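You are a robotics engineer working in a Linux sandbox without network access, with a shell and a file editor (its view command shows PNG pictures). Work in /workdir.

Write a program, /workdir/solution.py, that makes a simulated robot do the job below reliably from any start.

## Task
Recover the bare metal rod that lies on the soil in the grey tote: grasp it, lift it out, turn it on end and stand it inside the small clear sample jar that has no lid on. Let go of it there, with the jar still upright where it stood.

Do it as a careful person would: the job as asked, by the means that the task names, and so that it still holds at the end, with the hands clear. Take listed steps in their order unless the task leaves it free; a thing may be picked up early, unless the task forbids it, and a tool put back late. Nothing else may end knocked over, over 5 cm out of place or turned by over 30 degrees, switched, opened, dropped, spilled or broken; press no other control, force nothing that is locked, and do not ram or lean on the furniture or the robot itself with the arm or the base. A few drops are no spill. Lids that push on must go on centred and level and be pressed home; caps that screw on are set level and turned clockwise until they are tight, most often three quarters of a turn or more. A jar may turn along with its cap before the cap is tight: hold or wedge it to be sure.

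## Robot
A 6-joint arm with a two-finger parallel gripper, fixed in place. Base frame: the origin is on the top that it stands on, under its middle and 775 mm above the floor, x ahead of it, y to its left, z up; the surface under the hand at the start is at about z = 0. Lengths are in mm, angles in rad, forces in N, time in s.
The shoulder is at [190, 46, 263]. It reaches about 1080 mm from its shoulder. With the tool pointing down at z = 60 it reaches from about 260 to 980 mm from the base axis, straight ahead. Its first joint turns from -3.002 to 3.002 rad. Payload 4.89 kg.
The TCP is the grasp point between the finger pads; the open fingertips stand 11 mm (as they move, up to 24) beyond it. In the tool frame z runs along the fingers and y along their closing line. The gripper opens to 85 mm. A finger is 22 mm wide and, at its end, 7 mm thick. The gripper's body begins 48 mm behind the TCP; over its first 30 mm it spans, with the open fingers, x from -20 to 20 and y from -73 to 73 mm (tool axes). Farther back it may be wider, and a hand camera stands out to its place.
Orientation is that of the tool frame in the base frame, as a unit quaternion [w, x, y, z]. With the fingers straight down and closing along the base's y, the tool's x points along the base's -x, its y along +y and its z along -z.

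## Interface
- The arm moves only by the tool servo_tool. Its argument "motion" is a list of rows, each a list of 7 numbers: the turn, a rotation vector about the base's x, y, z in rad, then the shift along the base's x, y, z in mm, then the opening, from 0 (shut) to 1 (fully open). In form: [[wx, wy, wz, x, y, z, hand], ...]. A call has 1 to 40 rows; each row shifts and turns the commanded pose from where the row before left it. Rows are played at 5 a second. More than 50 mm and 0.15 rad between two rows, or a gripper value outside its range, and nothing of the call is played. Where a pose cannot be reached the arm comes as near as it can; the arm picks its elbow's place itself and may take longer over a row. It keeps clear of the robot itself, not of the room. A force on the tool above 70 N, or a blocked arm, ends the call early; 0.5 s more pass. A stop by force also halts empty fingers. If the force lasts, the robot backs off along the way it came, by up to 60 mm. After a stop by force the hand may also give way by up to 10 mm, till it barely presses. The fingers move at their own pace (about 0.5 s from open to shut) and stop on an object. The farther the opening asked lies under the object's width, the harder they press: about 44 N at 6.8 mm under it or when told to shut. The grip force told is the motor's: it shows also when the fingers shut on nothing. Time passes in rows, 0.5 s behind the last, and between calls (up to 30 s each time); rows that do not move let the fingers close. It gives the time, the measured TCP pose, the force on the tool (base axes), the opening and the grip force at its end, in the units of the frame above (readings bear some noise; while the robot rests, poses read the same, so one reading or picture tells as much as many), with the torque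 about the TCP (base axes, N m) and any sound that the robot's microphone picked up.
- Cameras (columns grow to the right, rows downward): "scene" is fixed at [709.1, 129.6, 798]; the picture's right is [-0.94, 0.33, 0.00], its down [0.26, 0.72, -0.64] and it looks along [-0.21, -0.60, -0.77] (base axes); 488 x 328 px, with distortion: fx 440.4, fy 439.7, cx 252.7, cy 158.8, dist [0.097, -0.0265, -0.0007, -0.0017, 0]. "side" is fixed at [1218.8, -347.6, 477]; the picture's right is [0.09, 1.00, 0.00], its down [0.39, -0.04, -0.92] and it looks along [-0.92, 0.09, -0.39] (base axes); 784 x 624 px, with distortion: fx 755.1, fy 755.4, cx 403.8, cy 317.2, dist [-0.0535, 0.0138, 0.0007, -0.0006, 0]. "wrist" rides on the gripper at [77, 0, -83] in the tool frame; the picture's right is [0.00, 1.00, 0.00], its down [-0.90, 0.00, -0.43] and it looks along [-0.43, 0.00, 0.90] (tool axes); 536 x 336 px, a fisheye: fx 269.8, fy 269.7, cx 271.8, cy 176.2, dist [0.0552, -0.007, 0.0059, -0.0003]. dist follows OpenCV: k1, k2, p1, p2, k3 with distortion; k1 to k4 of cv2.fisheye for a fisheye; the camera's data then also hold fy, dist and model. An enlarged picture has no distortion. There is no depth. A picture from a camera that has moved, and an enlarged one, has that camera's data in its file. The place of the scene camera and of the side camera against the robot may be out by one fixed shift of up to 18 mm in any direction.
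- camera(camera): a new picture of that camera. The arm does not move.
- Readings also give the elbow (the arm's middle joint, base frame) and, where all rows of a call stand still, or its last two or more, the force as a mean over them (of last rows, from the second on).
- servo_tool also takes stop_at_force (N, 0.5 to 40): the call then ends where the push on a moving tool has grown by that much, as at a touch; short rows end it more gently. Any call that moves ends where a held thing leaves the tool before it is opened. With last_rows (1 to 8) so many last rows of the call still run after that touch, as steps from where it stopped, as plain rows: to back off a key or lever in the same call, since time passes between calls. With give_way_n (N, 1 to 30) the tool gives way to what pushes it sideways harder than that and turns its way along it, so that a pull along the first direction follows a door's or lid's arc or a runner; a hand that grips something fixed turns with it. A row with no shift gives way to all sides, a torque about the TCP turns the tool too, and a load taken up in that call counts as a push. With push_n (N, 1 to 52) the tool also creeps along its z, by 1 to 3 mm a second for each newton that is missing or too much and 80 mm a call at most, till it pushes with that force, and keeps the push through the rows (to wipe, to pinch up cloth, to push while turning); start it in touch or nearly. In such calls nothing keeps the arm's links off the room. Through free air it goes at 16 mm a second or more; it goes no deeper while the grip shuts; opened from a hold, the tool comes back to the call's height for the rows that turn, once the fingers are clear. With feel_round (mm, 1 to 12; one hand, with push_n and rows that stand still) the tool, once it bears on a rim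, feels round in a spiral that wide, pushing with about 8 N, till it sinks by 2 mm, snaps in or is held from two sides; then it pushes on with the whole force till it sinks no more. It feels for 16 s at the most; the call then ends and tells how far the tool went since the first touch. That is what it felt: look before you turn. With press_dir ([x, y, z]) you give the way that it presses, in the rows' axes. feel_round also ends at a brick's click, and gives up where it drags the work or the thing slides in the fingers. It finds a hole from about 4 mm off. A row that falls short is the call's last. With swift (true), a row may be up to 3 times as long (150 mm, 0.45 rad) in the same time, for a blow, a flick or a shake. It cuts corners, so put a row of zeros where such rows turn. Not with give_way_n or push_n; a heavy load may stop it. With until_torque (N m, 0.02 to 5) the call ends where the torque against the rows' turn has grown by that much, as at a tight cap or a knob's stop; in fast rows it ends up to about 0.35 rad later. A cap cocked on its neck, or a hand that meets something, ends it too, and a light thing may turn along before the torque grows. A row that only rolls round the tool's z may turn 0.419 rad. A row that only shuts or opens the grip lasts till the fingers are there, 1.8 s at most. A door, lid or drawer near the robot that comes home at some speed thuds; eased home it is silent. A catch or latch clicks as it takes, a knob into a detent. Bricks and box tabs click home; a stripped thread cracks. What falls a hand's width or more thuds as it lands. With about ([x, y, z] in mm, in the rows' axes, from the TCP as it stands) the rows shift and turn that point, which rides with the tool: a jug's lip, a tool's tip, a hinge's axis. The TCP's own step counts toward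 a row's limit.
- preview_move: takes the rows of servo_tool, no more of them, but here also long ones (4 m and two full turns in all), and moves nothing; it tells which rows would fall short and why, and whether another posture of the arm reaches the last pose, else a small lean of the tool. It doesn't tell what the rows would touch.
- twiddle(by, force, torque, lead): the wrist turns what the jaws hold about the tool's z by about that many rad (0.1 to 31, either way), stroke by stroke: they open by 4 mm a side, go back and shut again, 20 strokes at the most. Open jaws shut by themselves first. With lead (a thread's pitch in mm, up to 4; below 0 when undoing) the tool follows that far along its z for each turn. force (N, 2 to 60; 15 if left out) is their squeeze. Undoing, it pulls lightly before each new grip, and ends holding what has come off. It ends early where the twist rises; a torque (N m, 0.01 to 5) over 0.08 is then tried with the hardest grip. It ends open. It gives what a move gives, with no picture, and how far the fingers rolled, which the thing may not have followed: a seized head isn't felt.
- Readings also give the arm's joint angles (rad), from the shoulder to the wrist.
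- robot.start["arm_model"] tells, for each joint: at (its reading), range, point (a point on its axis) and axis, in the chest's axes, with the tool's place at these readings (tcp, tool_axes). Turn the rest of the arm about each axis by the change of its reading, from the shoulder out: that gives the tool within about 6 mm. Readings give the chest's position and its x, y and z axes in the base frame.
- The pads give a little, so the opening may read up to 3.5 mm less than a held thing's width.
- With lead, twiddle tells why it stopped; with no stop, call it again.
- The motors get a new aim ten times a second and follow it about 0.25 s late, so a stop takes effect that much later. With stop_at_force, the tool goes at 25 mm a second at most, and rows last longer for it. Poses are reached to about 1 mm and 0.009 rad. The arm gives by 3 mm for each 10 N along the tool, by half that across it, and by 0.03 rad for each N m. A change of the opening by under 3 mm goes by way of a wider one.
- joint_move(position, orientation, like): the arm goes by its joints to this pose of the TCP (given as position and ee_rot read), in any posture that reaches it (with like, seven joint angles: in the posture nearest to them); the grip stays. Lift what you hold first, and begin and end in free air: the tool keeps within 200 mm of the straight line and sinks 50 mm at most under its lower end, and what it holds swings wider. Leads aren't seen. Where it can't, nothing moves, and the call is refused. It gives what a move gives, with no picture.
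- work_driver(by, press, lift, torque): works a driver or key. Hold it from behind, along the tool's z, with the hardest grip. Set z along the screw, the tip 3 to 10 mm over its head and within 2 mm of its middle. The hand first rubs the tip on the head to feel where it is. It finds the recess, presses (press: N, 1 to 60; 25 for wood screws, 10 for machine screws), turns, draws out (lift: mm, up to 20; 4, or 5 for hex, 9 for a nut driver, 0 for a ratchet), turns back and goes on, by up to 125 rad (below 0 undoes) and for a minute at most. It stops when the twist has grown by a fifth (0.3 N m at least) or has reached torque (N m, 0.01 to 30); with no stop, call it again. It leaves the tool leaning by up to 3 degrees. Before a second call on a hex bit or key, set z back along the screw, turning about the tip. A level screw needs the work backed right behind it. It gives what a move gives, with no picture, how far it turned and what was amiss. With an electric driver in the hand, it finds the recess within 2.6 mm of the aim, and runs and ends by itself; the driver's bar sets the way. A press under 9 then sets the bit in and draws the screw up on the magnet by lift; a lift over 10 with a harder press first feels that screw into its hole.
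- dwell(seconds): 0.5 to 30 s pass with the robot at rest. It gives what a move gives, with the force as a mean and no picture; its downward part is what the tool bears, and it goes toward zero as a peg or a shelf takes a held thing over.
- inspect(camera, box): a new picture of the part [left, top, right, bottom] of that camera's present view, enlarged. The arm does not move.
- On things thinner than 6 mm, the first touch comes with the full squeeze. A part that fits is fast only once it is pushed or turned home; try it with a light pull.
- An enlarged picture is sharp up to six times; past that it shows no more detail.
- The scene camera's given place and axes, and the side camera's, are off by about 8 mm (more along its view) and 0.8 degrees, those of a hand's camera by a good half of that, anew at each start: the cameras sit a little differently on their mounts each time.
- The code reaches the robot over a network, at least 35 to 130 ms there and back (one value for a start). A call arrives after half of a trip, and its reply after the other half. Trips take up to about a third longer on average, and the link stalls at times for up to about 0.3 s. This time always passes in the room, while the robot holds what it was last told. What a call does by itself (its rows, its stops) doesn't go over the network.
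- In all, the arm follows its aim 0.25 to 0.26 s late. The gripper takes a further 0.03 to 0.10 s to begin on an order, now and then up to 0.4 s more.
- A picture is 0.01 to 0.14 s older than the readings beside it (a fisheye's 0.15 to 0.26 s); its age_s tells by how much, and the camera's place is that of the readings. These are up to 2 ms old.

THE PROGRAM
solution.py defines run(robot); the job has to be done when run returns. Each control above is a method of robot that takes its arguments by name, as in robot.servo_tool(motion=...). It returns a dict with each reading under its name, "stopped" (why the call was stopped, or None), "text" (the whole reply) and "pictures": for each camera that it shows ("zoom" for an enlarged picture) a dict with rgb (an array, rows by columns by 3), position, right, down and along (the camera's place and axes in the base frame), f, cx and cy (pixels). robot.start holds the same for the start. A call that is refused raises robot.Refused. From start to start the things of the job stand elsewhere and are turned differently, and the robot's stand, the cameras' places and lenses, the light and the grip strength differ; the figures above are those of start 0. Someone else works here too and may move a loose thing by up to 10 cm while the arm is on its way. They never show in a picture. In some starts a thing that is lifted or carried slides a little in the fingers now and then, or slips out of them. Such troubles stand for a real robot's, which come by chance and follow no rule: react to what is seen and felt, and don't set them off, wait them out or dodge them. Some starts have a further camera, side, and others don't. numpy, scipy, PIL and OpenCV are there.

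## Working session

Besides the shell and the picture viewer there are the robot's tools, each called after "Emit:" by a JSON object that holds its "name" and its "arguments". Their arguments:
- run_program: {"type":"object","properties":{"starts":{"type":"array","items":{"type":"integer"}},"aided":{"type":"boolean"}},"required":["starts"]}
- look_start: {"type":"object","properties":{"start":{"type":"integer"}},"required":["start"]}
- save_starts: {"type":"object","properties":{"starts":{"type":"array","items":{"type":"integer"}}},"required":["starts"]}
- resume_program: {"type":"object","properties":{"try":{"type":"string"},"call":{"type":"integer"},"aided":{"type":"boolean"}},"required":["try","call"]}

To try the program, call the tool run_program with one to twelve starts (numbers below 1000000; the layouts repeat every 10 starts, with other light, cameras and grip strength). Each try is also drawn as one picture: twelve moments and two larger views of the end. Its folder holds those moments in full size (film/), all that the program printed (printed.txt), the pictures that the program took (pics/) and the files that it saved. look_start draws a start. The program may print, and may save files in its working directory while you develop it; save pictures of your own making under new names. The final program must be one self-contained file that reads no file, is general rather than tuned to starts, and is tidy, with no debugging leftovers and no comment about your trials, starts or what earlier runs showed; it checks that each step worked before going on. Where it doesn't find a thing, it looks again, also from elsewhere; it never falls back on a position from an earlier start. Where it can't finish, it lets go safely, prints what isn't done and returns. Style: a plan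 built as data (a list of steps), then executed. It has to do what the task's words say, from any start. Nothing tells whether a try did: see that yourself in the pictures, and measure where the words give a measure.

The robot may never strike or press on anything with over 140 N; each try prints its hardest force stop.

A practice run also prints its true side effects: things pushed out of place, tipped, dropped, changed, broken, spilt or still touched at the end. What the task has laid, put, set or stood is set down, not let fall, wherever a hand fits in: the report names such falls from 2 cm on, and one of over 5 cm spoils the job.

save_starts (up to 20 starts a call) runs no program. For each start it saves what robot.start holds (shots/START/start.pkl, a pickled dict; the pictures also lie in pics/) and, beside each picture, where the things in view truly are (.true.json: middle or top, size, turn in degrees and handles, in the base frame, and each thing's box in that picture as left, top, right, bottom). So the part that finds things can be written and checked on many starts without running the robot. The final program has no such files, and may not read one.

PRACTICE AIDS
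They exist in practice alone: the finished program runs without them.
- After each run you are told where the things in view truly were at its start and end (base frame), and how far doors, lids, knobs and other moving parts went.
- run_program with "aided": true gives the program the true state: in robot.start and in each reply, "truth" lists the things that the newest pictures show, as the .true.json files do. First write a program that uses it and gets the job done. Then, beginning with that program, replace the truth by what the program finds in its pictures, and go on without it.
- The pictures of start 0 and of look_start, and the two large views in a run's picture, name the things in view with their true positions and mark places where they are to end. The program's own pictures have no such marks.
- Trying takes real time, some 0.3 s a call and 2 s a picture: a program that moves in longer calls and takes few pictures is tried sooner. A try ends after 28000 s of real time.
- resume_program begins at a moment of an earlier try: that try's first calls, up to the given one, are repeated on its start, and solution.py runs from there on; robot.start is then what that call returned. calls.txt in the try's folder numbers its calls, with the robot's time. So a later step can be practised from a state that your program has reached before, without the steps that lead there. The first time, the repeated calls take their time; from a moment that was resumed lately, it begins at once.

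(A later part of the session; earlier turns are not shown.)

```bash
cd /workdir; python3 -c "
import pickle,json,glob
alln={}
for s in range(20):
    seen={}
    for f in sorted(glob.glob(f'shots/{s}/pics/*.true.json')):
        for t in json.load(open(f))['things']:
            seen[t['name']]=t; alln.setdefault(t['name'],(s,t))
    r=seen['thick metal rod'];j=seen['sample jar']
    print(s,r['centre'],r['yaw'],r['tilt'],j['centre'],j['size'])
for n,(s,t) in alln.items(): print(s,n,t['centre'],t.get('size'),t.get('yaw'))
"
python3 - <<'E'
import cv2,numpy as np
ims=[cv2.imread(f'/workdir/shots/{s}/pics/000_scene.png') for s in range(12)]
cv2.imwrite('/workdir/pics/m_scene.png',np.vstack([np.hstack(ims[i:i+3]) for i in range(0,12,3)]))
ims=[cv2.imread(f'/workdir/shots/{s}/pics/000_wrist.png') for s in range(12)]
cv2.imwrite('/workdir/pics/m_wrist.png',np.vstack([np.hstack(ims[i:i+3]) for i in range(0,12,3)]))
E
```

```text
0 [725.0, -205.0, 82.0] 17.0 88 [574.0, -431.0, 47.0] [60.0, 60.0, 93.0]
1 [690.0, -169.0, 82.0] 17.0 88 [485.0, -633.0, 47.0] [60.0, 60.0, 93.0]
2 [690.0, -169.0, 82.0] 17.0 88 [592.0, -495.0, 47.0] [60.0, 60.0, 93.0]
3 [654.0, -134.0, 82.0] 17.0 88 [659.0, -621.0, 47.0] [60.0, 60.0, 93.0]
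4 [690.0, -169.0, 82.0] 17.0 88 [468.0, -600.0, 47.0] [60.0, 60.0, 93.0]
5 [690.0, -169.0, 82.0] 17.0 88 [579.0, -577.0, 47.0] [60.0, 60.0, 93.0]
6 [725.0, -205.0, 82.0] 17.0 88 [520.0, -434.0, 47.0] [60.0, 60.0, 93.0]
7 [725.0, -205.0, 82.0] 17.0 88 [596.0, -640.0, 47.0] [60.0, 60.0, 93.0]
8 [690.0, -170.0, 82.0] 17.0 88 [559.0, -434.0, 47.0] [60.0, 60.0, 93.0]
9 [725.0, -205.0, 82.0] 17.0 88 [816.0, -685.0, 47.0] [60.0, 60.0, 93.0]
10 [725.0, -205.0, 82.0] 17.0 88 [574.0, -431.0, 47.0] [60.0, 60.0, 93.0]
11 [690.0, -170.0, 82.0] 17.0 88 [485.0, -634.0, 47.0] [60.0, 60.0, 93.0]
12 [690.0, -169.0, 82.0] 17.0 88 [592.0, -495.0, 47.0] [60.0, 60.0, 93.0]
13 [654.0, -134.0, 82.0] 17.0 88 [659.0, -621.0, 47.0] [60.0, 60.0, 93.0]
14 [690.0, -169.0, 82.0] 17.0 88 [468.0, -600.0, 47.0] [60.0, 60.0, 93.0]
15 [690.0, -169.0, 82.0] 17.0 88 [579.0, -577.0, 47.0] [60.0, 60.0, 93.0]
16 [725.0, -205.0, 82.0] 17.0 88 [521.0, -434.0, 47.0] [60.0, 60.0, 93.0]
17 [725.0, -205.0, 82.0] 17.0 88 [595.0, -641.0, 47.0] [60.0, 60.0, 93.0]
18 [690.0, -169.0, 82.0] 17.0 88 [559.0, -434.0, 47.0] [60.0, 60.0, 93.0]
19 [725.0, -205.0, 82.0] 17.0 88 [815.0, -685.0, 47.0] [60.0, 60.0, 93.0]
0 thick metal rod [725.0, -205.0, 82.0] [25.0, 25.0, 129.0] 17.0
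0 sample jar [574.0, -431.0, 47.0] [60.0, 60.0, 93.0] -169.0
1 soil probe [325.0, 43.0, 10.0] [220.0, 24.0, 21.0] 45.0
1 high spot switch [319.0, 148.0, 65.0] None None
1 hand rake [529.0, 169.0, 21.0] [196.0, 80.0, 42.0] 45.0
1 light bar switch [276.0, 191.0, 65.0] None None
5 low spot switch [232.0, 234.0, 65.0] None None
5 dusting brush [477.0, 287.0, 8.0] [220.0, 51.0, 17.0] 45.0
6 bench spray bottle trigger [503.0, 525.0, 180.0] None None
6 bench spray bottle [495.0, 495.0, 112.0] [99.0, 52.0, 225.0] -105.0
```

View /workdir/pics/m_scene.png

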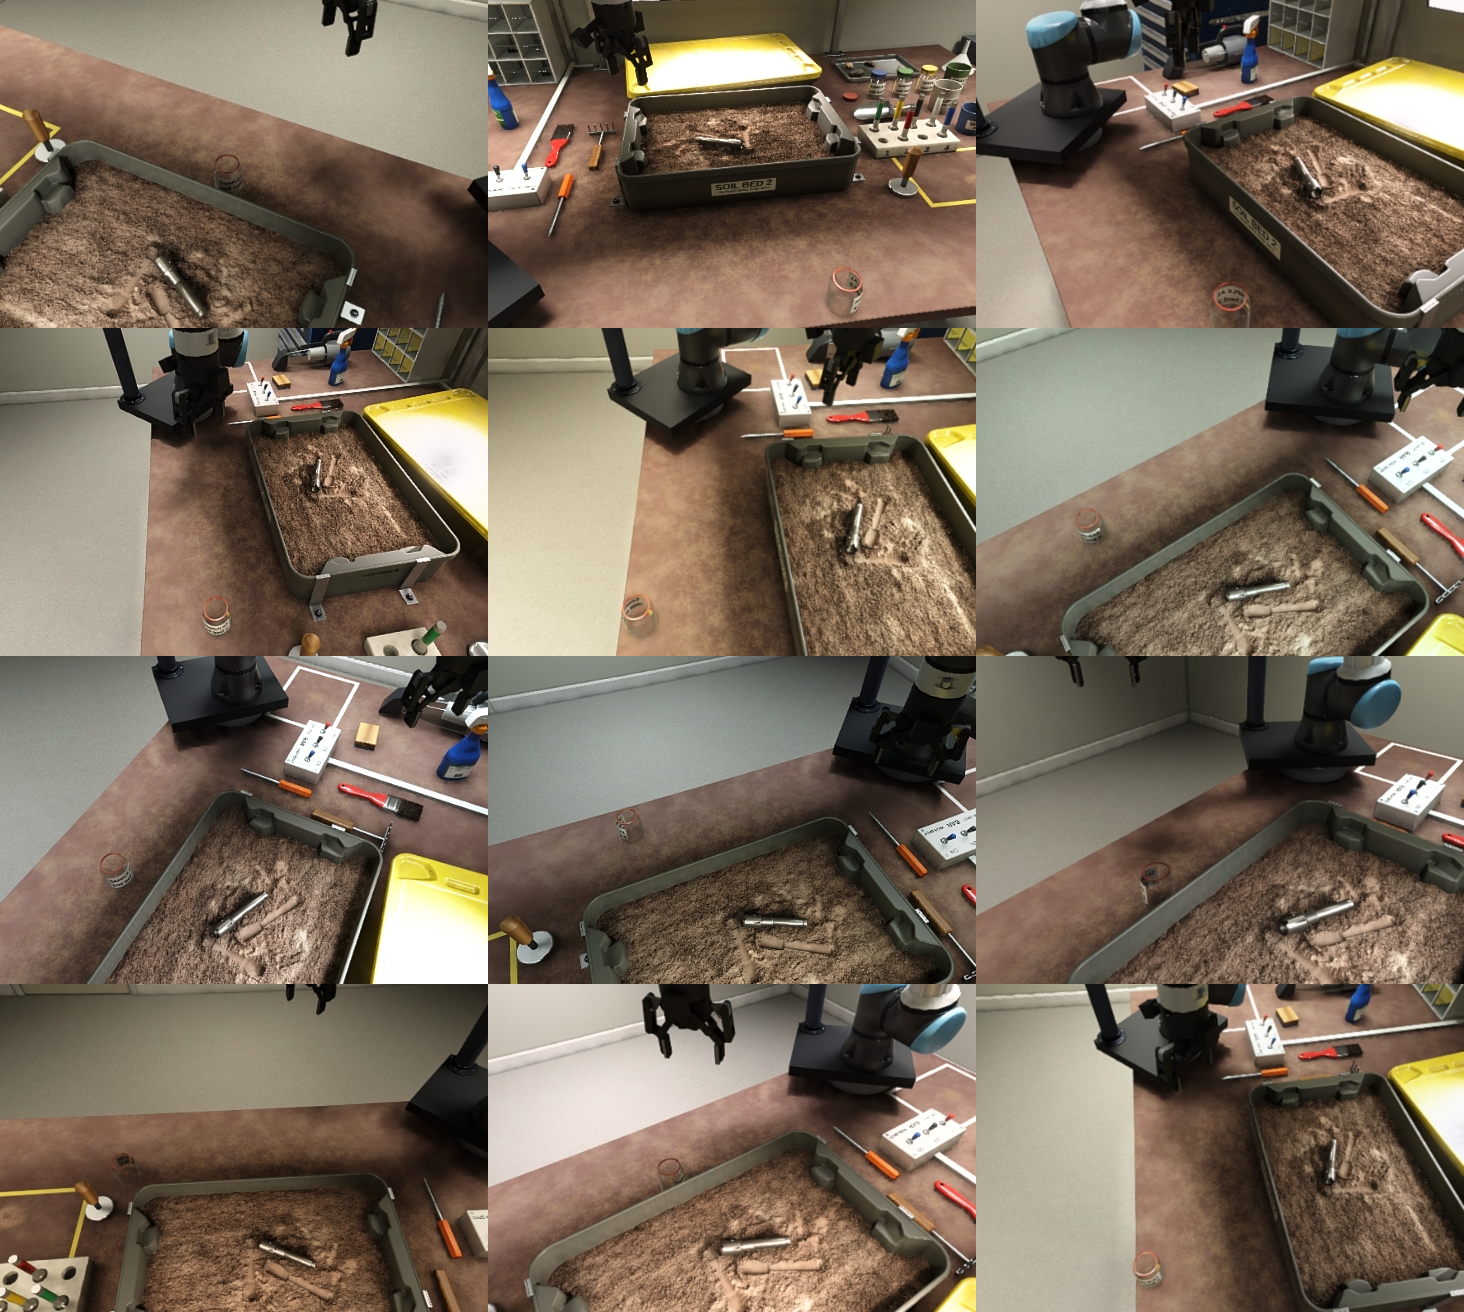

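View /workdir/pics/m_wrist.png

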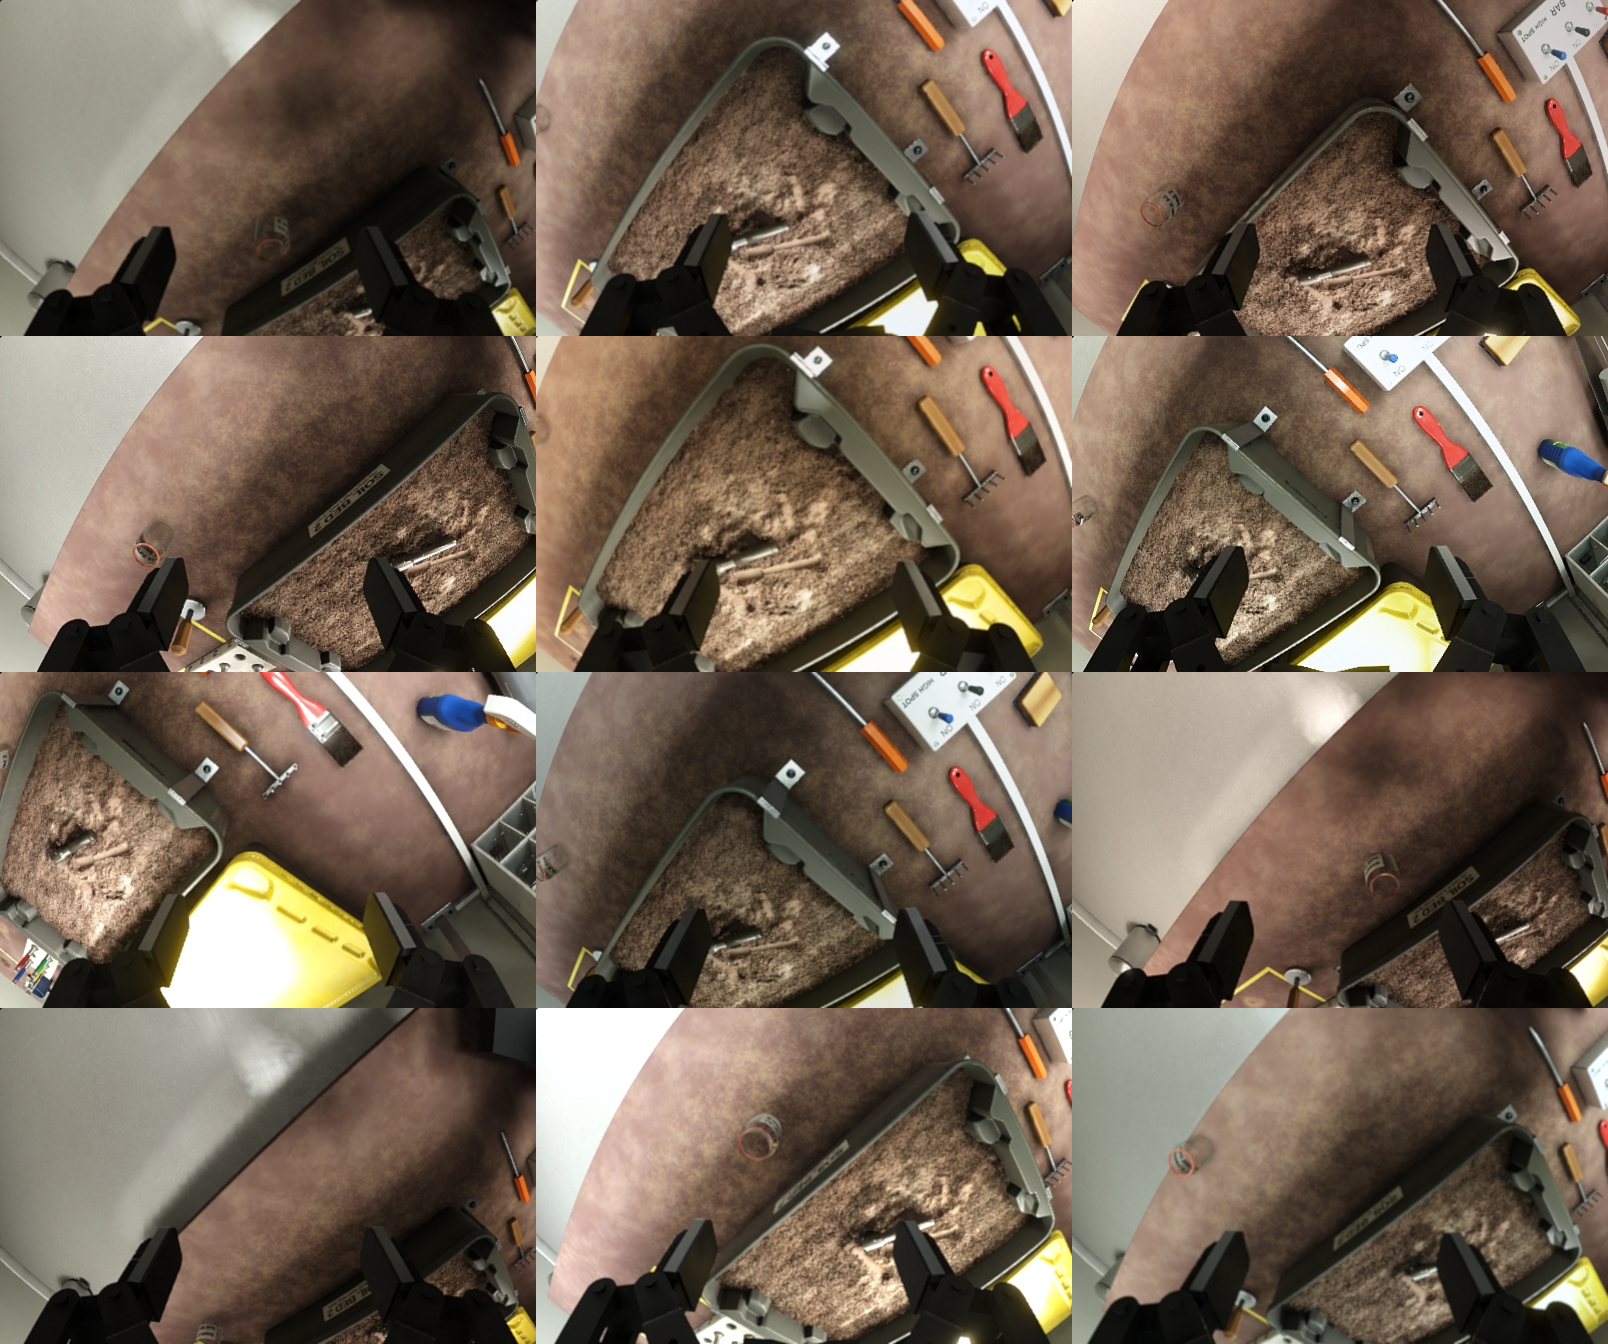

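```bash
cd /workdir; python3 - <<'E'
import cv2,numpy as np
ims=[cv2.imread(f'/workdir/shots/{s}/pics/000_side.png') for s in [2,5,7,14]]
cv2.imwrite('/workdir/pics/m_side.png',np.vstack([np.hstack(ims[i:i+2]) for i in range(0,4,2)]))
E
```

```text
(no output)
```

View /workdir/pics/m_side.png

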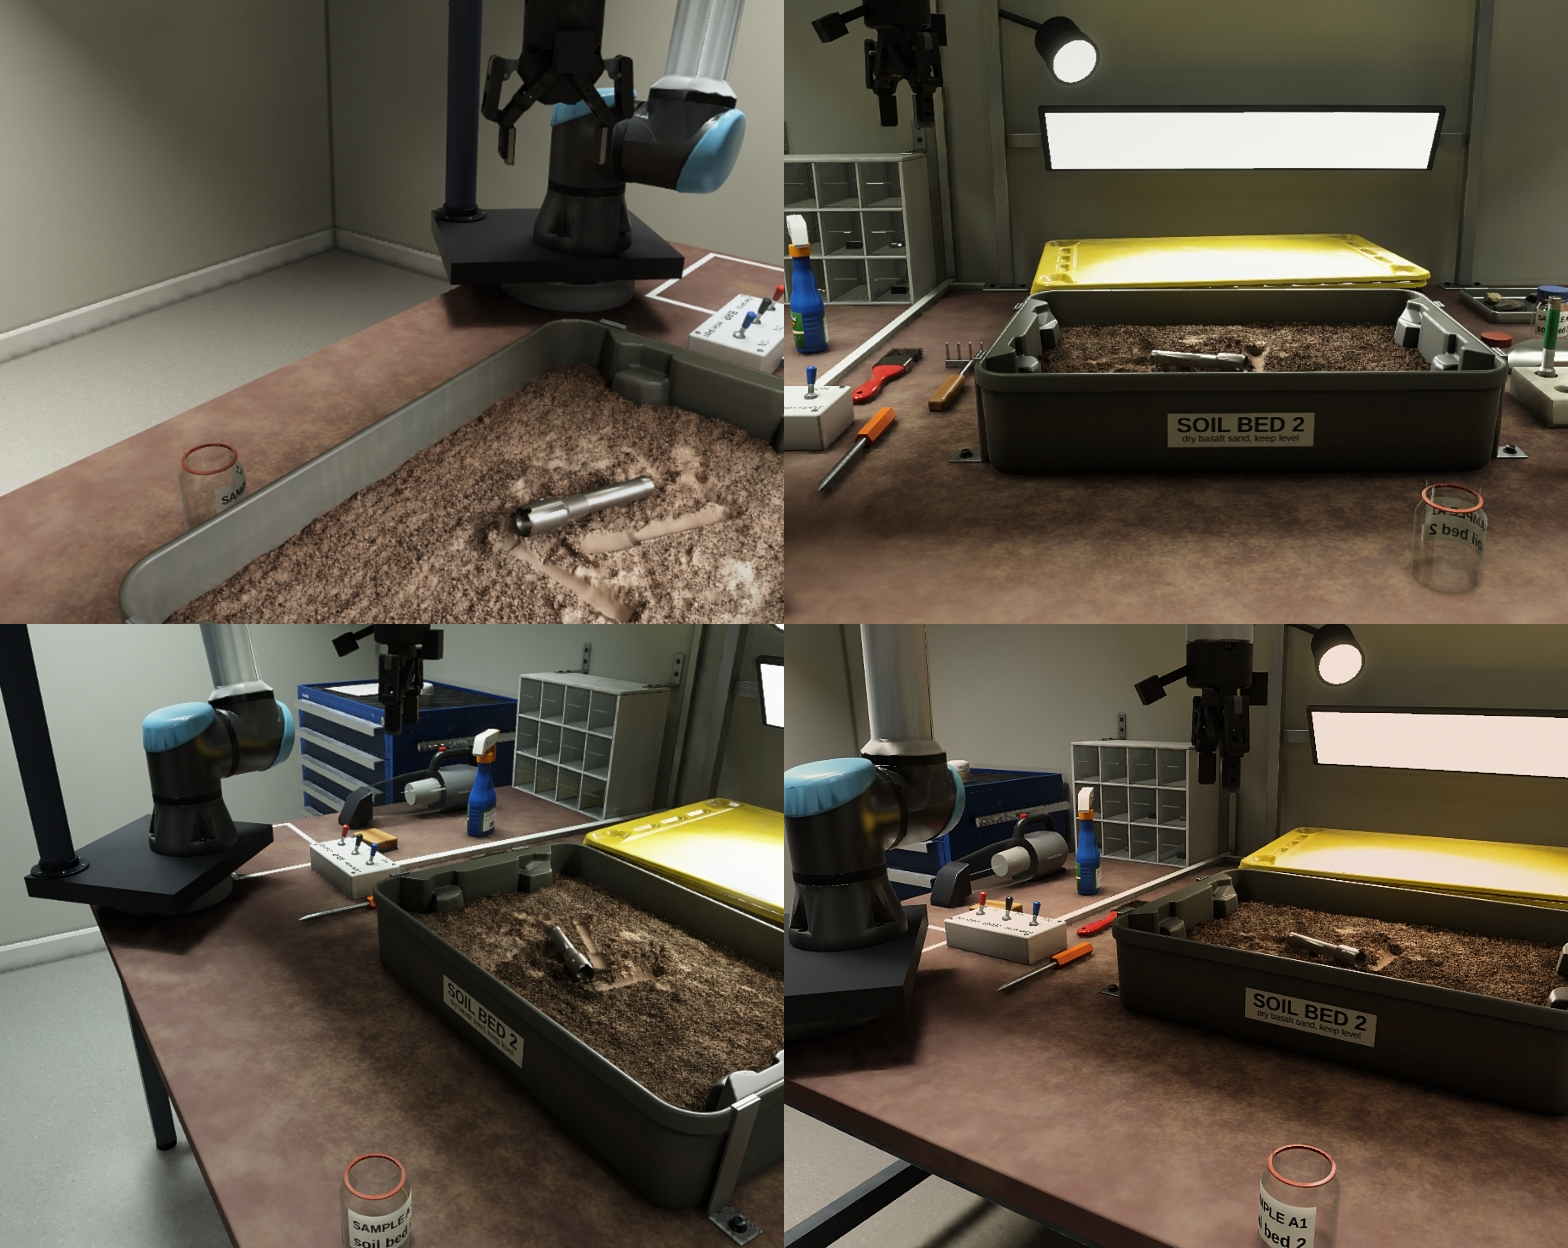

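```bash
mkdir -p /workdir/dev; cd /workdir; cat > dev/base.py <<'E'
import pickle, time
import numpy as np
import cv2
from scipy.spatial.transform import Rotation as Rot

def unit(v):
    v = np.asarray(v, float); return v / np.linalg.norm(v)
def quat_to_mat(q):
    return Rot.from_quat([q[1], q[2], q[3], q[0]]).as_matrix()
def tool_frame(z, x):
    z = unit(z); x = unit(np.asarray(x, float) - z * np.dot(x, z))
    return np.column_stack([x, np.cross(z, x), z])

class Arm:
    def __init__(s, robot):
        s.r = robot; s.last = robot.start; s.hand = 1.0; s.log = []
        s.p = np.array(robot.start['position'], float); s.R = quat_to_mat(robot.start['ee_rot'])
    def rows(s, p, R, step=40, turn=0.12):
        d = np.asarray(p, float) - s.p; w = Rot.from_matrix(R @ s.R.T).as_rotvec()
        n = int(max(1, np.ceil(np.linalg.norm(d) / step), np.ceil(np.linalg.norm(w) / turn)))
        return [[*map(float, w / n), *map(float, d / n), s.hand]] * n
    def play(s, rows, **kw):
        for i in range(0, len(rows), 40):
            s.last = s.r.servo_tool(motion=rows[i:i + 40], **kw)
            if s.last['stopped']: print('STOP', s.last['stopped']); break
        s.p = np.array(s.last['position'], float); s.R = quat_to_mat(s.last['ee_rot'])
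        return s.last
    def go(s, p, R, step=40, turn=0.12, **kw):
        r = s.play(s.rows(p, R, step, turn), **kw)
        print('go', np.round(p, 1), '->', r['position'], 'rot err', round(np.linalg.norm(Rot.from_matrix(R @ s.R.T).as_rotvec()), 4), r['force'], r['wrist_torque'], r['width'], r['joint angles'], 't', r['t'])
        return r
    def grip(s, h, n=3):
        s.hand = h
        return s.play([[0, 0, 0, 0, 0, 0, h]] * n)
    def keep(s, name, r):
        s.log.append((name, r)); pickle.dump(s.log, open('log.pkl', 'wb'))
        return r
def project(pic, P):
    P = np.atleast_2d(P) - pic['position']
    x, y, z = P @ pic['right'], P @ pic['down'], P @ pic['along']
    if pic.get('model') == 'fisheye':
        r = np.hypot(x, y) + 1e-9; t = np.arctan2(r, z); k = pic['dist']
        td = t * (1 + k[0] * t**2 + k[1] * t**4 + k[2] * t**6 + k[3] * t**8)
        a, b = x / r * td, y / r * td
    else:
        a, b = x / z, y / z
        if 'dist' in pic:
            k1, k2, p1, p2, k3 = pic['dist']; r2 = a * a + b * b; g = 1 + k1 * r2 + k2 * r2**2 + k3 * r2**3
            a, b = a * g + 2 * p1 * a * b + p2 * (r2 + 2 * a * a), b * g + p1 * (r2 + 2 * b * b) + 2 * p2 * a * b
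    return np.column_stack([pic['f'] * a + pic['cx'], pic.get('fy', pic['f']) * b + pic['cy']])
E
cat dev/base.py > solution.py; cat >> solution.py <<'E'

def run(robot):
    a = Arm(robot)
    T = {t['name']: t for t in robot.start['truth']} if isinstance(robot.start['truth'], list) else {t['name']: t for t in robot.start['truth']['things']}
    print(T)
    rod = np.array(T['thick metal rod']['centre']); jar = np.array(T['sample jar']['centre'])
    def look(name, P, half):
        r = a.keep(name, robot.camera(camera='wrist'))
        u, v = project(r['pictures']['wrist'], P)[0]
        z = a.keep(name + 'z', robot.inspect(camera='wrist', box=[int(u - half), int(v - half), int(u + half), int(v + half)]))
        print(z['text'])
        print({k: (v if k != 'rgb' else v.shape) for k, v in z['pictures']['zoom'].items()})
    R = tool_frame([0, 0, -1], [-1, 0, 0])
    r = a.go(rod + [30, 0, 140], R)
    print(r['text'], list(r.keys()), list(r['pictures'].keys()) if 'pictures' in r else None)
    look('rod1', rod, 100)
    a.go(rod + [0, 0, 70], R)
    look('rod2', rod, 130)
    a.go(rod + [0, 0, 200], R)
    a.go(jar + [50, 0, 200], R)
    look('jar1', jar + [0, 0, 46], 60)
    R2 = tool_frame([0.5, -0.5, -0.707], [0, 0, -1])
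    a.go(jar + [0, 0, 200], R2)
    look('jar2', jar + [0, 0, 30], 80)
    for c in ('side', 'scene'):
        r = a.keep(c, robot.camera(camera=c))
    u, v = project(r['pictures']['scene'], rod)[0]
    z = a.keep('scenez', robot.inspect(camera='scene', box=[int(u - 45), int(v - 45), int(u + 45), int(v + 45)]))
    r = robot.camera(camera='side')
    u, v = project(r['pictures']['side'], rod)[0]
    z = a.keep('sidez', robot.inspect(camera='side', box=[int(u - 90), int(v - 60), int(u + 90), int(v + 60)]))
    print(robot.preview_move(motion=[[0, 0, 0, 500, 0, 0, 1]]))
E
```

```text
(no output)
```

Emit:
{"name": "run_program", "arguments": {"starts": [2], "aided": true}}

```text
start 2: the program crashed; ended at 11 s after 13 calls; force stops 0; side effects: none; picture: runs/002_start2/film.png
truly, at the start (base frame, mm): thick metal rod middle [690.0, -169.0, 82.0], turned 17.0 degrees; sample jar middle [592.0, -495.0, 47.0], turned 173.0 degrees; soil probe middle [325.0, 43.0, 10.0], turned 45.0 degrees; high spot switch middle [319.0, 148.0, 65.0], turned to 18.0 degrees (shut -18.0, open 18.0); hand rake middle [529.0, 169.0, 21.0], turned 45.0 degrees
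truly, at the end (base frame, mm): thick metal rod middle [690.0, -169.0, 82.0], turned 17.0 degrees; sample jar middle [592.0, -495.0, 47.0], turned 173.0 degrees; soil tamper middle [891.0, -622.0, 68.0], turned -45.0 degrees
truly, parts that move: high spot switch turns from -18 (shut) to 18 (open) degrees: 18 at the start, 18 to 18 on the way, 18 at the end
 axes', 'truth', 'pictures'] []
2.27 times; it has an f, cx and cy of its own
{'position': array([ 648.9, -171.3,  297.2]), 'right': array([-2.e-04,  1.e+00, -1.e-04]), 'down': array([9.030e-01, 3.000e-04, 4.296e-01]), 'along': array([ 0.4296, -0.    , -0.903 ]), 'f': 613.7, 'cx': 261.3, 'cy': 458.5, 'age_s': 0.199, 'rgb': (536, 536, 3)}
go [ 690. -169.  152.] -> [687.9, -169.7, 153.4] rot err 0.0028 [0.0, 0.3, 0.2] [-0.02, 0.0, -0.02] 85.0 [-0.471, 0.545, 0.0, 1.658, 2.203, 1.571, -0.473] t 3.6
1.77 times; it has an f, cx and cy of its own
{'position': array([ 615.1, -170. ,  228.7]), 'right': array([1.e-04, 1.e+00, 0.e+00]), 'down': array([ 9.025e-01, -1.000e-04,  4.307e-01]), 'along': array([ 4.307e-01, -1.000e-04, -9.025e-01]), 'f': 478.6, 'cx': 264.9, 'cy': 251.7, 'age_s': 0.208, 'rgb': (536, 536, 3)}
go [ 690. -169.  282.] -> [689.3, -167.5, 281.8] rot err 0.0085 [-0.6, -0.1, 0.1] [-0.02, -0.01, 0.03] 85.0 [-0.468, 0.405, 0.0, 1.504, 1.911, 1.571, -0.459] t 5.5
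go [ 642. -495.  247.] -> [641.4, -496.0, 245.8] rot err 0.0063 [0.4, 0.7, -0.1] [0.03, 0.0, 0.0] 85.0 [-0.885, 0.702, 0.0, 1.127, 1.824, 1.566, -0.887] t 8.0
3.88 times; it has an f, cx and cy of its own
{'position': array([ 568.4, -496.3,  320.6]), 'right': array([-3.0e-04,  1.0e+00,  4.1e-03]), 'down': array([ 0.9023, -0.0016,  0.4311]), 'along': array([ 0.4311,  0.0039, -0.9023]), 'f': 1048.1, 'cx': 267.0, 'cy': 665.5, 'age_s': 0.203, 'rgb': (536, 536, 3)}
go [ 592. -495.  247.] -> [593.2, -493.1, 246.5] rot err 0.0078 [0.4, -0.9, 0.8] [0.0, -0.01, -0.01] 85.0 [-0.976, 0.497, 0.0, 1.901, 3.171, 1.442, -0.134] t 10.9
Traceback (most recent call last):
  File "solution.py", line 74, in run
    look('jar2', jar + [0, 0, 30], 80)
    ~~~~^^^^^^^^^^^^^^^^^^^^^^^^^^^^^^
  File "solution.py", line 60, in look
    z = a.keep(name + 'z', robot.inspect(camera='wrist', box=[int(u - half), int(v - half), int(u + half), int(v + half)]))
                           ~~~~~~~~~~~~~^^^^^^^^^^^^^^^^^^^^^^^^^^^^^^^^^^^^^^^^^^^^^^^^^^^^^^^^^^^^^^^^^^^^^^^^^^^^^^^^^^
Refused: -91 is not a number from 0 to 336
```

```bash
cd /workdir; ls -R runs/002_start2 | head -50; head -c 2500 runs/002_start2/printed.txt; cat runs/002_start2/calls.txt | cut -c1-200
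```

```text
runs/002_start2:
calls.txt
film
film.png
log.pkl
pics
printed.txt
solution.py

runs/002_start2/film:
00_0s.png
01_0s.png
02_6s.png
03_6s.png
04_6s.png
05_6s.png
06_11s.png
07_11s.png
08_11s.png
09_11s.png
10_11s.png
11_11s.png

runs/002_start2/pics:
000_scene.json
000_scene.png
000_side.json
000_side.png
000_wrist.json
000_wrist.png
002_wrist.json
002_wrist.png
003_zoom.json
003_zoom.png
005_wrist.json
005_wrist.png
006_zoom.json
006_zoom.png
010_wrist.json
010_wrist.png
011_zoom.json
011_zoom.png
014_wrist.json
014_wrist.png
{'thick metal rod': {'name': 'thick metal rod', 'centre': [690.0, -169.0, 82.0], 'size': [25.0, 25.0, 129.0], 'yaw': 17.0, 'tilt': 88, 'foot_top_z': [62.0, 102.0]}, 'sample jar': {'name': 'sample jar', 'centre': [592.0, -495.0, 47.0], 'size': [60.0, 60.0, 93.0], 'yaw': 173.0, 'tilt': 0, 'foot_top_z': [0.0, 93.0]}, 'soil probe': {'name': 'soil probe', 'centre': [325.0, 43.0, 10.0], 'size': [220.0, 24.0, 21.0], 'yaw': 45.0, 'tilt': 0, 'foot_top_z': [0.0, 21.0]}, 'high spot switch': {'name': 'high spot switch', 'centre': [319.0, 148.0, 65.0], 'moves': 'turns', 'axis': [-0.71, 0.71, 0.0], 'pivot': [315.0, 144.0, 50.0], 'now': 18.0, 'shut_open': [-18.0, 18.0]}, 'hand rake': {'name': 'hand rake', 'centre': [529.0, 169.0, 21.0], 'size': [196.0, 80.0, 42.0], 'yaw': 45.0, 'tilt': 0, 'foot_top_z': [0.0, 42.0]}}
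go [ 720. -169.  222.] -> [721.9, -170.9, 222.0] rot err 0.0028 [-0.2, -0.3, -0.6] [0.02, 0.01, -0.02] 85.0 [-0.45, 0.531, 0.0, 1.475, 2.005, 1.573, -0.45] t 2.4
t: 2.4
position: [721.9, -170.9, 222.0]
ee_rot: [-0.001, -0.001, 1.0, 0.0]
force: [-0.2, -0.3, -0.6]
wrist_torque: [0.02, 0.01, -0.02]
width: 85.0
finger_force: 0.0
joint angles: [-0.45, 0.531, 0.0, 1.475, 2.005, 1.573, -0.45]
elbow: [256.5, -86.0, 628.0]
joints allow a turn about the tool's z of: [3.491, -2.618]
chest position: [0.2, 0.0, 262.8]
chest axes: [[1.0, 0.0, 0.0], [0.0, 1.0, 0.0], [0.0, 0.0, 1.0]] ['stopped', 'text', 't', 'position', 'ee_rot', 'force', 'wrist_torque', 'width', 'finger_force', 'joint angles', 'elbow', "joints allow a turn about the tool's z of", 'chest position', 'chest axes', 'truth', 'pictures'] []
2.27 times; it has an f, cx and cy of its own
{'position': array([ 648.9, -171.3,  297.2]), 'right': array([-2.e-04,  1.e+00, -1.e-04]), 'down': array([9.030e-01, 3.000e-04, 4.296e-01]), 'along': array([ 0.4296, -0.    , -0.903 ]), 'f': 613.7, 'cx': 261.3, 'cy': 458.5, 'age_s': 0.199, 'rgb': (536, 536, 3)}
go [ 690. -169.  152.] -> [687.9, -169.7, 153.4] rot err 0.0028 [0.0, 0.3, 0.2] [-0.02, 0.0, -0.02] 85.0 [-0.471, 0.545, 0.0, 1.658, 2.203, 1.571, -0.473] t 3.6
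1.77 times; it has an f, cx and cy of its own
{'position': array([ 615.1, -170. ,  228.7]), 'right': array([1.e-04, 1.e+00, 0.e+00]), 'down': array([ 9.025e-01, -1.000e-04,  4.307e-01]), 'along': array([ 4.307e-01, -1.000e-04, -9.025e-01]), 'f': 478.6, 'cx': 264.9, 'cy': 251.7, 'age_s': 0.208, 'rgb': (536, 536, 3)}
go [ 690. -169.  282.] -> [689.3, -167.5, 281.8] rot err 0.0085 [-0.6, -0.1, 0.1] [-0.02, -0.01, 0.03] 1 2.4 s servo_tool
2 2.5 s camera
3 2.6 s inspect
4 3.6 s servo_tool
5 3.8 s camera
6 3.9 s inspect
7 5.5 s servo_tool
8 8.0 s servo_tool
9 8.1 s camera
10 8.2 s inspect
11 10.9 s servo_tool
12 11.0 s camera
```

```bash
cd /workdir/runs/002_start2/pics; python3 - <<'E'
import cv2,numpy as np
a=[cv2.imread(f) for f in ['002_wrist.png','005_wrist.png','010_wrist.png']]
b=[cv2.imread(f) for f in ['003_zoom.png','006_zoom.png','011_zoom.png']]
cv2.imwrite('/workdir/pics/m.png',np.vstack([np.hstack(a),np.hstack(b)]))
E
```

```text
(no output)
```

View /workdir/pics/m.png

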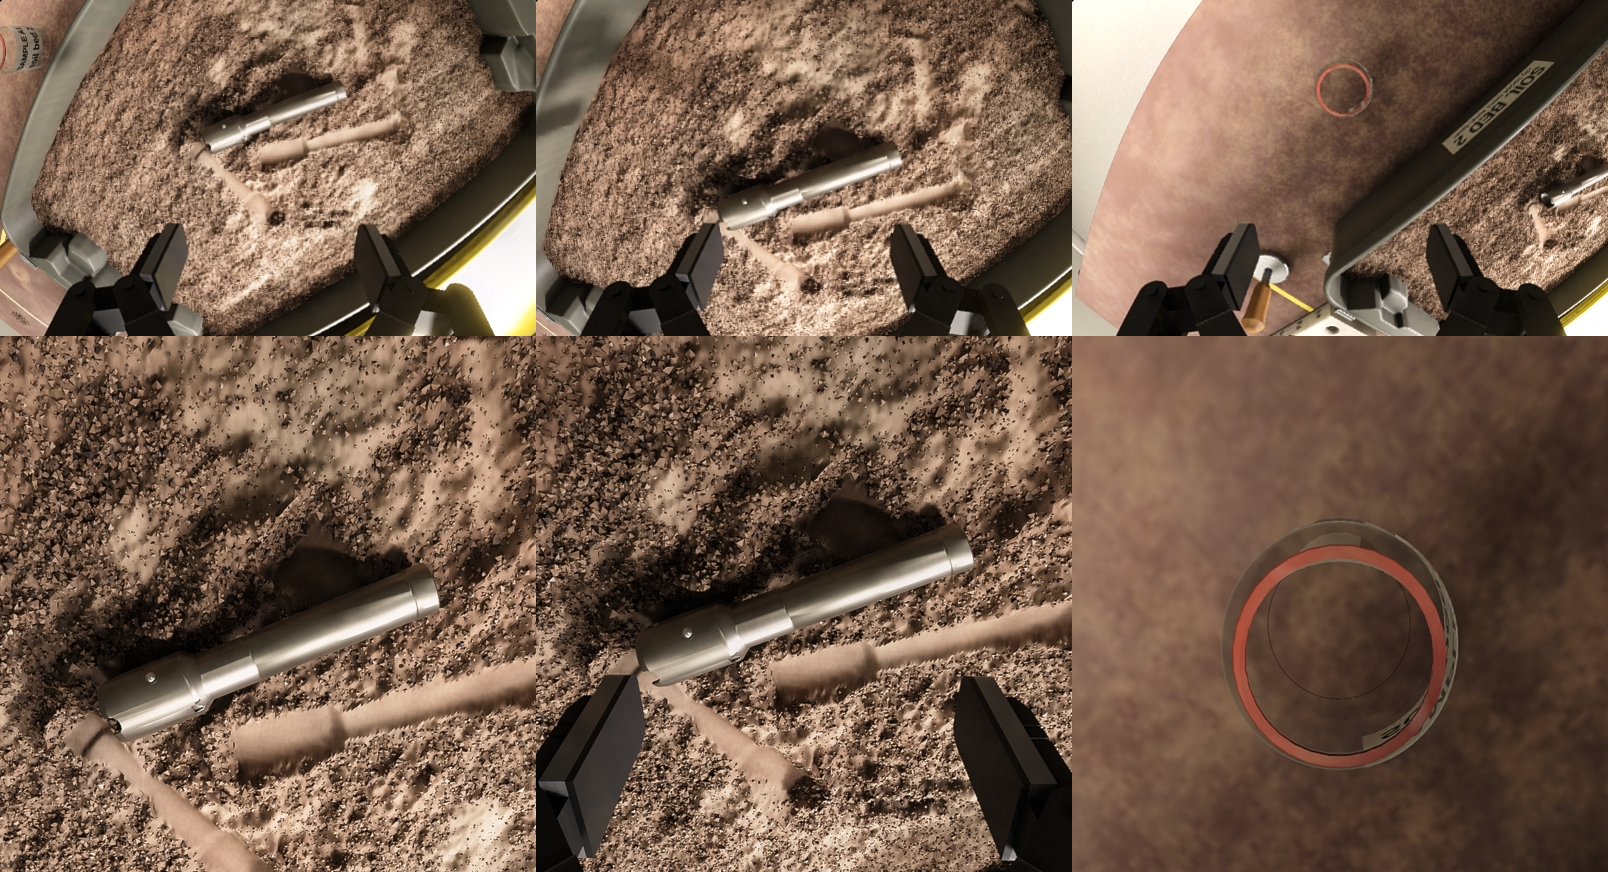

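```bash
cd /workdir; cat >> dev/base.py <<'E'

def orient(yaw, pitch):
    """yaw: heading of the tool's +x (camera side); pitch>0 leans the fingers toward that heading."""
    h = np.array([np.cos(yaw), np.sin(yaw), 0]); dn = np.array([0, 0, -1.0])
    return tool_frame(np.cos(pitch) * dn + np.sin(pitch) * h, np.cos(pitch) * h - np.sin(pitch) * dn)
def zoom(robot, cam, pic, P, half):
    H, W = pic['rgb'].shape[:2]
    u, v = project(pic, P)[0]
    half = min(half, H / 2)
    u = np.clip(u, half, W - half); v = np.clip(v, half, H - half)
    return robot.inspect(camera=cam, box=[int(u - half), int(v - half), int(u + half), int(v + half)])
E
cat dev/base.py > solution.py; cat >> solution.py <<'E'

def run(robot):
    a = Arm(robot)
    T = {t['name']: t for t in robot.start['truth']}
    rod = np.array(T['thick metal rod']['centre']); jar = np.array(T['sample jar']['centre'])
    cam = [np.array(robot.start['pictures']['wrist'][k]) for k in ('position', 'along')]
    cp = a.R.T @ (cam[0] - a.p); cd = a.R.T @ cam[1]
    def look(name, P, half, c='wrist'):
        r = a.keep(name, robot.camera(camera=c))
        a.keep(name + 'z', zoom(robot, c, r['pictures'][c], P, half))
        print(name, [(t['name'], t['centre'], t.get('yaw'), t.get('tilt')) for t in r['truth'] if t['name'] in ('thick metal rod', 'sample jar')])
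    def view(P, R, d):
        return P - R @ (cp + cd * d)
    def still():
        for i in range(2):
            r = robot.dwell(seconds=0.5); print('   still', r['position'], r['ee_rot'], r['force'], r['wrist_torque'])
        a.p = np.array(r['position']); a.R = quat_to_mat(r['ee_rot'])
    az = np.arctan2(jar[1], jar[0]); ring = jar + [0, 0, 46]
    for i, (dy, pt, d) in enumerate([(0, -0.45, 330), (0.9, -0.2, 260), (-0.9, -0.2, 260), (0, -0.2, 230)]):
        R = orient(az + np.pi + dy, pt)
        a.go(view(ring, R, d), R); still()
        look('jar%d' % i, ring, 55)
    yaw = np.radians(T['thick metal rod']['yaw']); u = np.array([np.sin(yaw), -np.cos(yaw), 0]); uy = np.arctan2(u[1], u[0])
    a.go(a.p + [0, 0, 50], a.R)
    R = orient(az + np.pi, 0)
    a.go(view(rod, R, 330), R); still(); look('rod0', rod, 80)
    R = orient(uy - 1.0, 0); a.go(view(rod, R, 280), R)
    R = orient(uy, 0.3)
    a.go(view(rod, R, 240), R); still(); look('rod1', rod, 100)
    R = orient(uy, np.pi / 4)
    g = rod - u * (64.5 - 18)
    tcp = g - R @ np.array([0, 0, 10.0])
    a.hand = 42 / 85
    a.go(tcp + [0, 0, 50], R); still(); look('rod2', rod, 140)
    a.go(tcp + [0, 0, 20], R); still()
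    f0 = robot.dwell(seconds=2); print('empty', f0['force'], f0['wrist_torque'])
    a.go(tcp + [0, 0, -8], R, step=3, stop_at_force=4); print(a.last['text']); still()
    print('touch at', a.p - tcp)
    a.go(a.p + [0, 0, 2], R); still()
    look('touch', rod, 140); look('touchs', rod, 60, 'side')
    r = a.grip(0, 4); print(r['text'])
    look('grip', rod, 140)
    a.go(a.p + [0, 0, 40], R, step=10)
    f0 = robot.dwell(seconds=2); print('held', f0['force'], f0['wrist_torque'], f0['width'], f0['finger_force'])
    tip = lambda: a.p + a.R @ np.array([50, 0, 60.0])
    look('lift', tip(), 110); look('lifts', tip(), 90, 'side')
    a.go(a.p + [0, 0, 130], R, step=25)
    R = orient(uy, -np.pi / 4); a.go(a.p, R)
    f0 = robot.dwell(seconds=2); print('upright', f0['force'], f0['wrist_torque'], f0['width'], f0['finger_force'])
    look('up', tip(), 110)
    R = orient(az + np.pi, -np.pi / 4)
    tgt = ring + [0, 0, 111 + 15] - R @ np.array([0, 0, 10.0])
    a.go(tgt + [0, 0, 30], R, step=25); still(); look('hover0', tip(), 140)
    a.go(tgt, R, step=25); still(); look('hover', tip(), 140); look('hovers', ring + [0, 0, 40], 110, 'side')
    a.go(tgt - [0, 0, 125], R, step=5, stop_at_force=3); print(a.last['text']); still()
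    look('in', ring, 140); look('ins', ring, 110, 'side')
    r = a.grip(0.5, 4); print(r['text'])
    a.go(a.p - a.R[:, 2] * 70, a.R, step=10); still()
    look('end', ring, 140); look('ends', ring, 110, 'side')
E
```

```text
(no output)
```

Emit:
{"name": "run_program", "arguments": {"starts": [5], "aided": true}}

```text
start 5: the program ran to its end; ended at 95 s after 92 calls; force stops 1, the hardest at 70 N; side effects: none; picture: runs/003_start5/film.png
truly, at the start (base frame, mm): thick metal rod middle [690.0, -169.0, 82.0], turned 17.0 degrees; sample jar middle [579.0, -577.0, 47.0], turned 89.0 degrees; high spot switch middle [319.0, 148.0, 65.0], turned to 18.0 degrees (shut -18.0, open 18.0); light bar switch middle [276.0, 191.0, 65.0], turned to 18.0 degrees (shut -18.0, open 18.0); soil probe middle [325.0, 43.0, 10.0], turned 45.0 degrees; hand rake middle [529.0, 169.0, 21.0], turned 45.0 degrees; low spot switch middle [232.0, 234.0, 65.0], turned to 18.0 degrees (shut -18.0, open 18.0); dusting brush middle [477.0, 287.0, 8.0], turned 45.0 degrees
truly, at the end (base frame, mm): thick metal rod middle [582.0, -581.0, 68.0], turned -80.0 degrees; sample jar middle [579.0, -577.0, 47.0], turned 89.0 degrees; soil tamper middle [891.0, -622.0, 68.0], turned -45.0 degrees
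truly, parts that move: high spot switch turns from -18 (shut) to 18 (open) degrees: 18 at the start, 18 to 18 on the way, 18 at the end; light bar switch turns from -18 (shut) to 18 (open) degrees: 18 at the start, 18 to 18 on the way, 18 at the end; low spot switch turns from -18 (shut) to 18 (open) degrees: 18 at the start, 18 to 18 on the way, 18 at the end
al rod', [582.0, -582.0, 171.0], -80.0, 179), ('sample jar', [579.0, -577.0, 47.0], 89.0, 0)]
STOP stopped in row 23: the force on the tool changed by as much as was asked; the commanded pose now lies on the row's line, as far along as the tool got
go [ 574.  -572.   101.1] -> [573.6, -572.3, 124.2] rot err 0.004 [-0.5, -0.5, -0.6] [-0.02, 0.0, 0.02] 18.3 [-1.08, 0.799, 0.0, 1.789, 3.351, 1.367, -0.213] t 85.1
t: 85.1
position: [573.6, -572.3, 124.2]
ee_rot: [0.353, 0.353, 0.854, -0.148]
force: [-0.5, -0.5, -0.6]
wrist_torque: [-0.02, 0.0, 0.02]
width: 18.3
finger_force: 30.8
joint angles: [-1.08, 0.799, 0.0, 1.789, 3.351, 1.367, -0.213]
elbow: [207.7, -264.6, 561.2]
joints allow a turn about the tool's z of: [3.142, -2.793]
chest position: [-0.1, 0.1, 263.0]
chest axes: [[1.0, 0.0, 0.0], [0.0, 1.0, 0.0], [0.0, 0.0, 1.0]]
stops so far: 1, the hardest at 70 N
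stopped in row 23: the force on the tool changed by as much as was asked; the commanded pose now lies on the row's line, as far along as the tool got
   still [573.5, -572.3, 124.1] [0.353, 0.353, 0.854, -0.148] [0.4, -0.3, 0.4] [-0.01, -0.02, 0.0]
   still [573.5, -572.3, 124.2] [0.353, 0.353, 0.854, -0.147] [-0.6, -0.8, -0.1] [0.01, 0.01, 0.03]
in [('thick metal rod', [583.0, -581.0, 69.0], -80.0, 179), ('sample jar', [579.0, -577.0, 47.0], 89.0, 0)]
ins [('thick metal rod', [583.0, -581.0, 69.0], -80.0, 179), ('sample jar', [579.0, -577.0, 47.0], 89.0, 0)]
t: 89.5
position: [573.5, -572.3, 124.1]
ee_rot: [0.353, 0.353, 0.854, -0.147]
force: [-0.2, 0.6, 0.7]
mean force: [-0.06, 0.2, 0.2]
wrist_torque: [-0.03, -0.04, 0.0]
width: 42.4
finger_force: 0.1
joint angles: [-1.08, 0.799, 0.0, 1.789, 3.351, 1.365, -0.213]
elbow: [207.7, -264.6, 561.2]
joints allow a turn about the tool's z of: [3.142, -2.793]
chest position: [-0.1, 0.1, 263.0]
chest axes: [[1.0, 0.0, 0.0], [0.0, 1.0, 0.0], [0.0, 0.0, 1.0]]
stops so far: 1, the hardest at 70 N
go [ 538.6 -537.3  173.6] -> [537.8, -536.3, 175.0] rot err 0.0 [0.7, -0.3, 0.2] [0.01, -0.04, 0.03] 42.4 [-1.108, 0.623, 0.0, 1.953, 3.335, 1.346, -0.232] t 91.7
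   still [537.6, -536.4, 174.5] [0.353, 0.353, 0.854, -0.147] [-0.5, 0.3, 0.9] [0.0, -0.01, 0.01]
   still [537.6, -536.4, 174.5] [0.353, 0.353, 0.854, -0.147] [1.0, 0.1, 0.0] [-0.01, 0.0, -0.01]
end [('thick metal rod', [582.0, -581.0, 68.0], -80.0, 180), ('sample jar', [579.0, -577.0, 47.0], 89.0, 0)]
ends [('thick metal rod', [582.0, -581.0, 68.0], -80.0, 180), ('sample jar', [579.0, -577.0, 47.0], 89.0, 0)]
```

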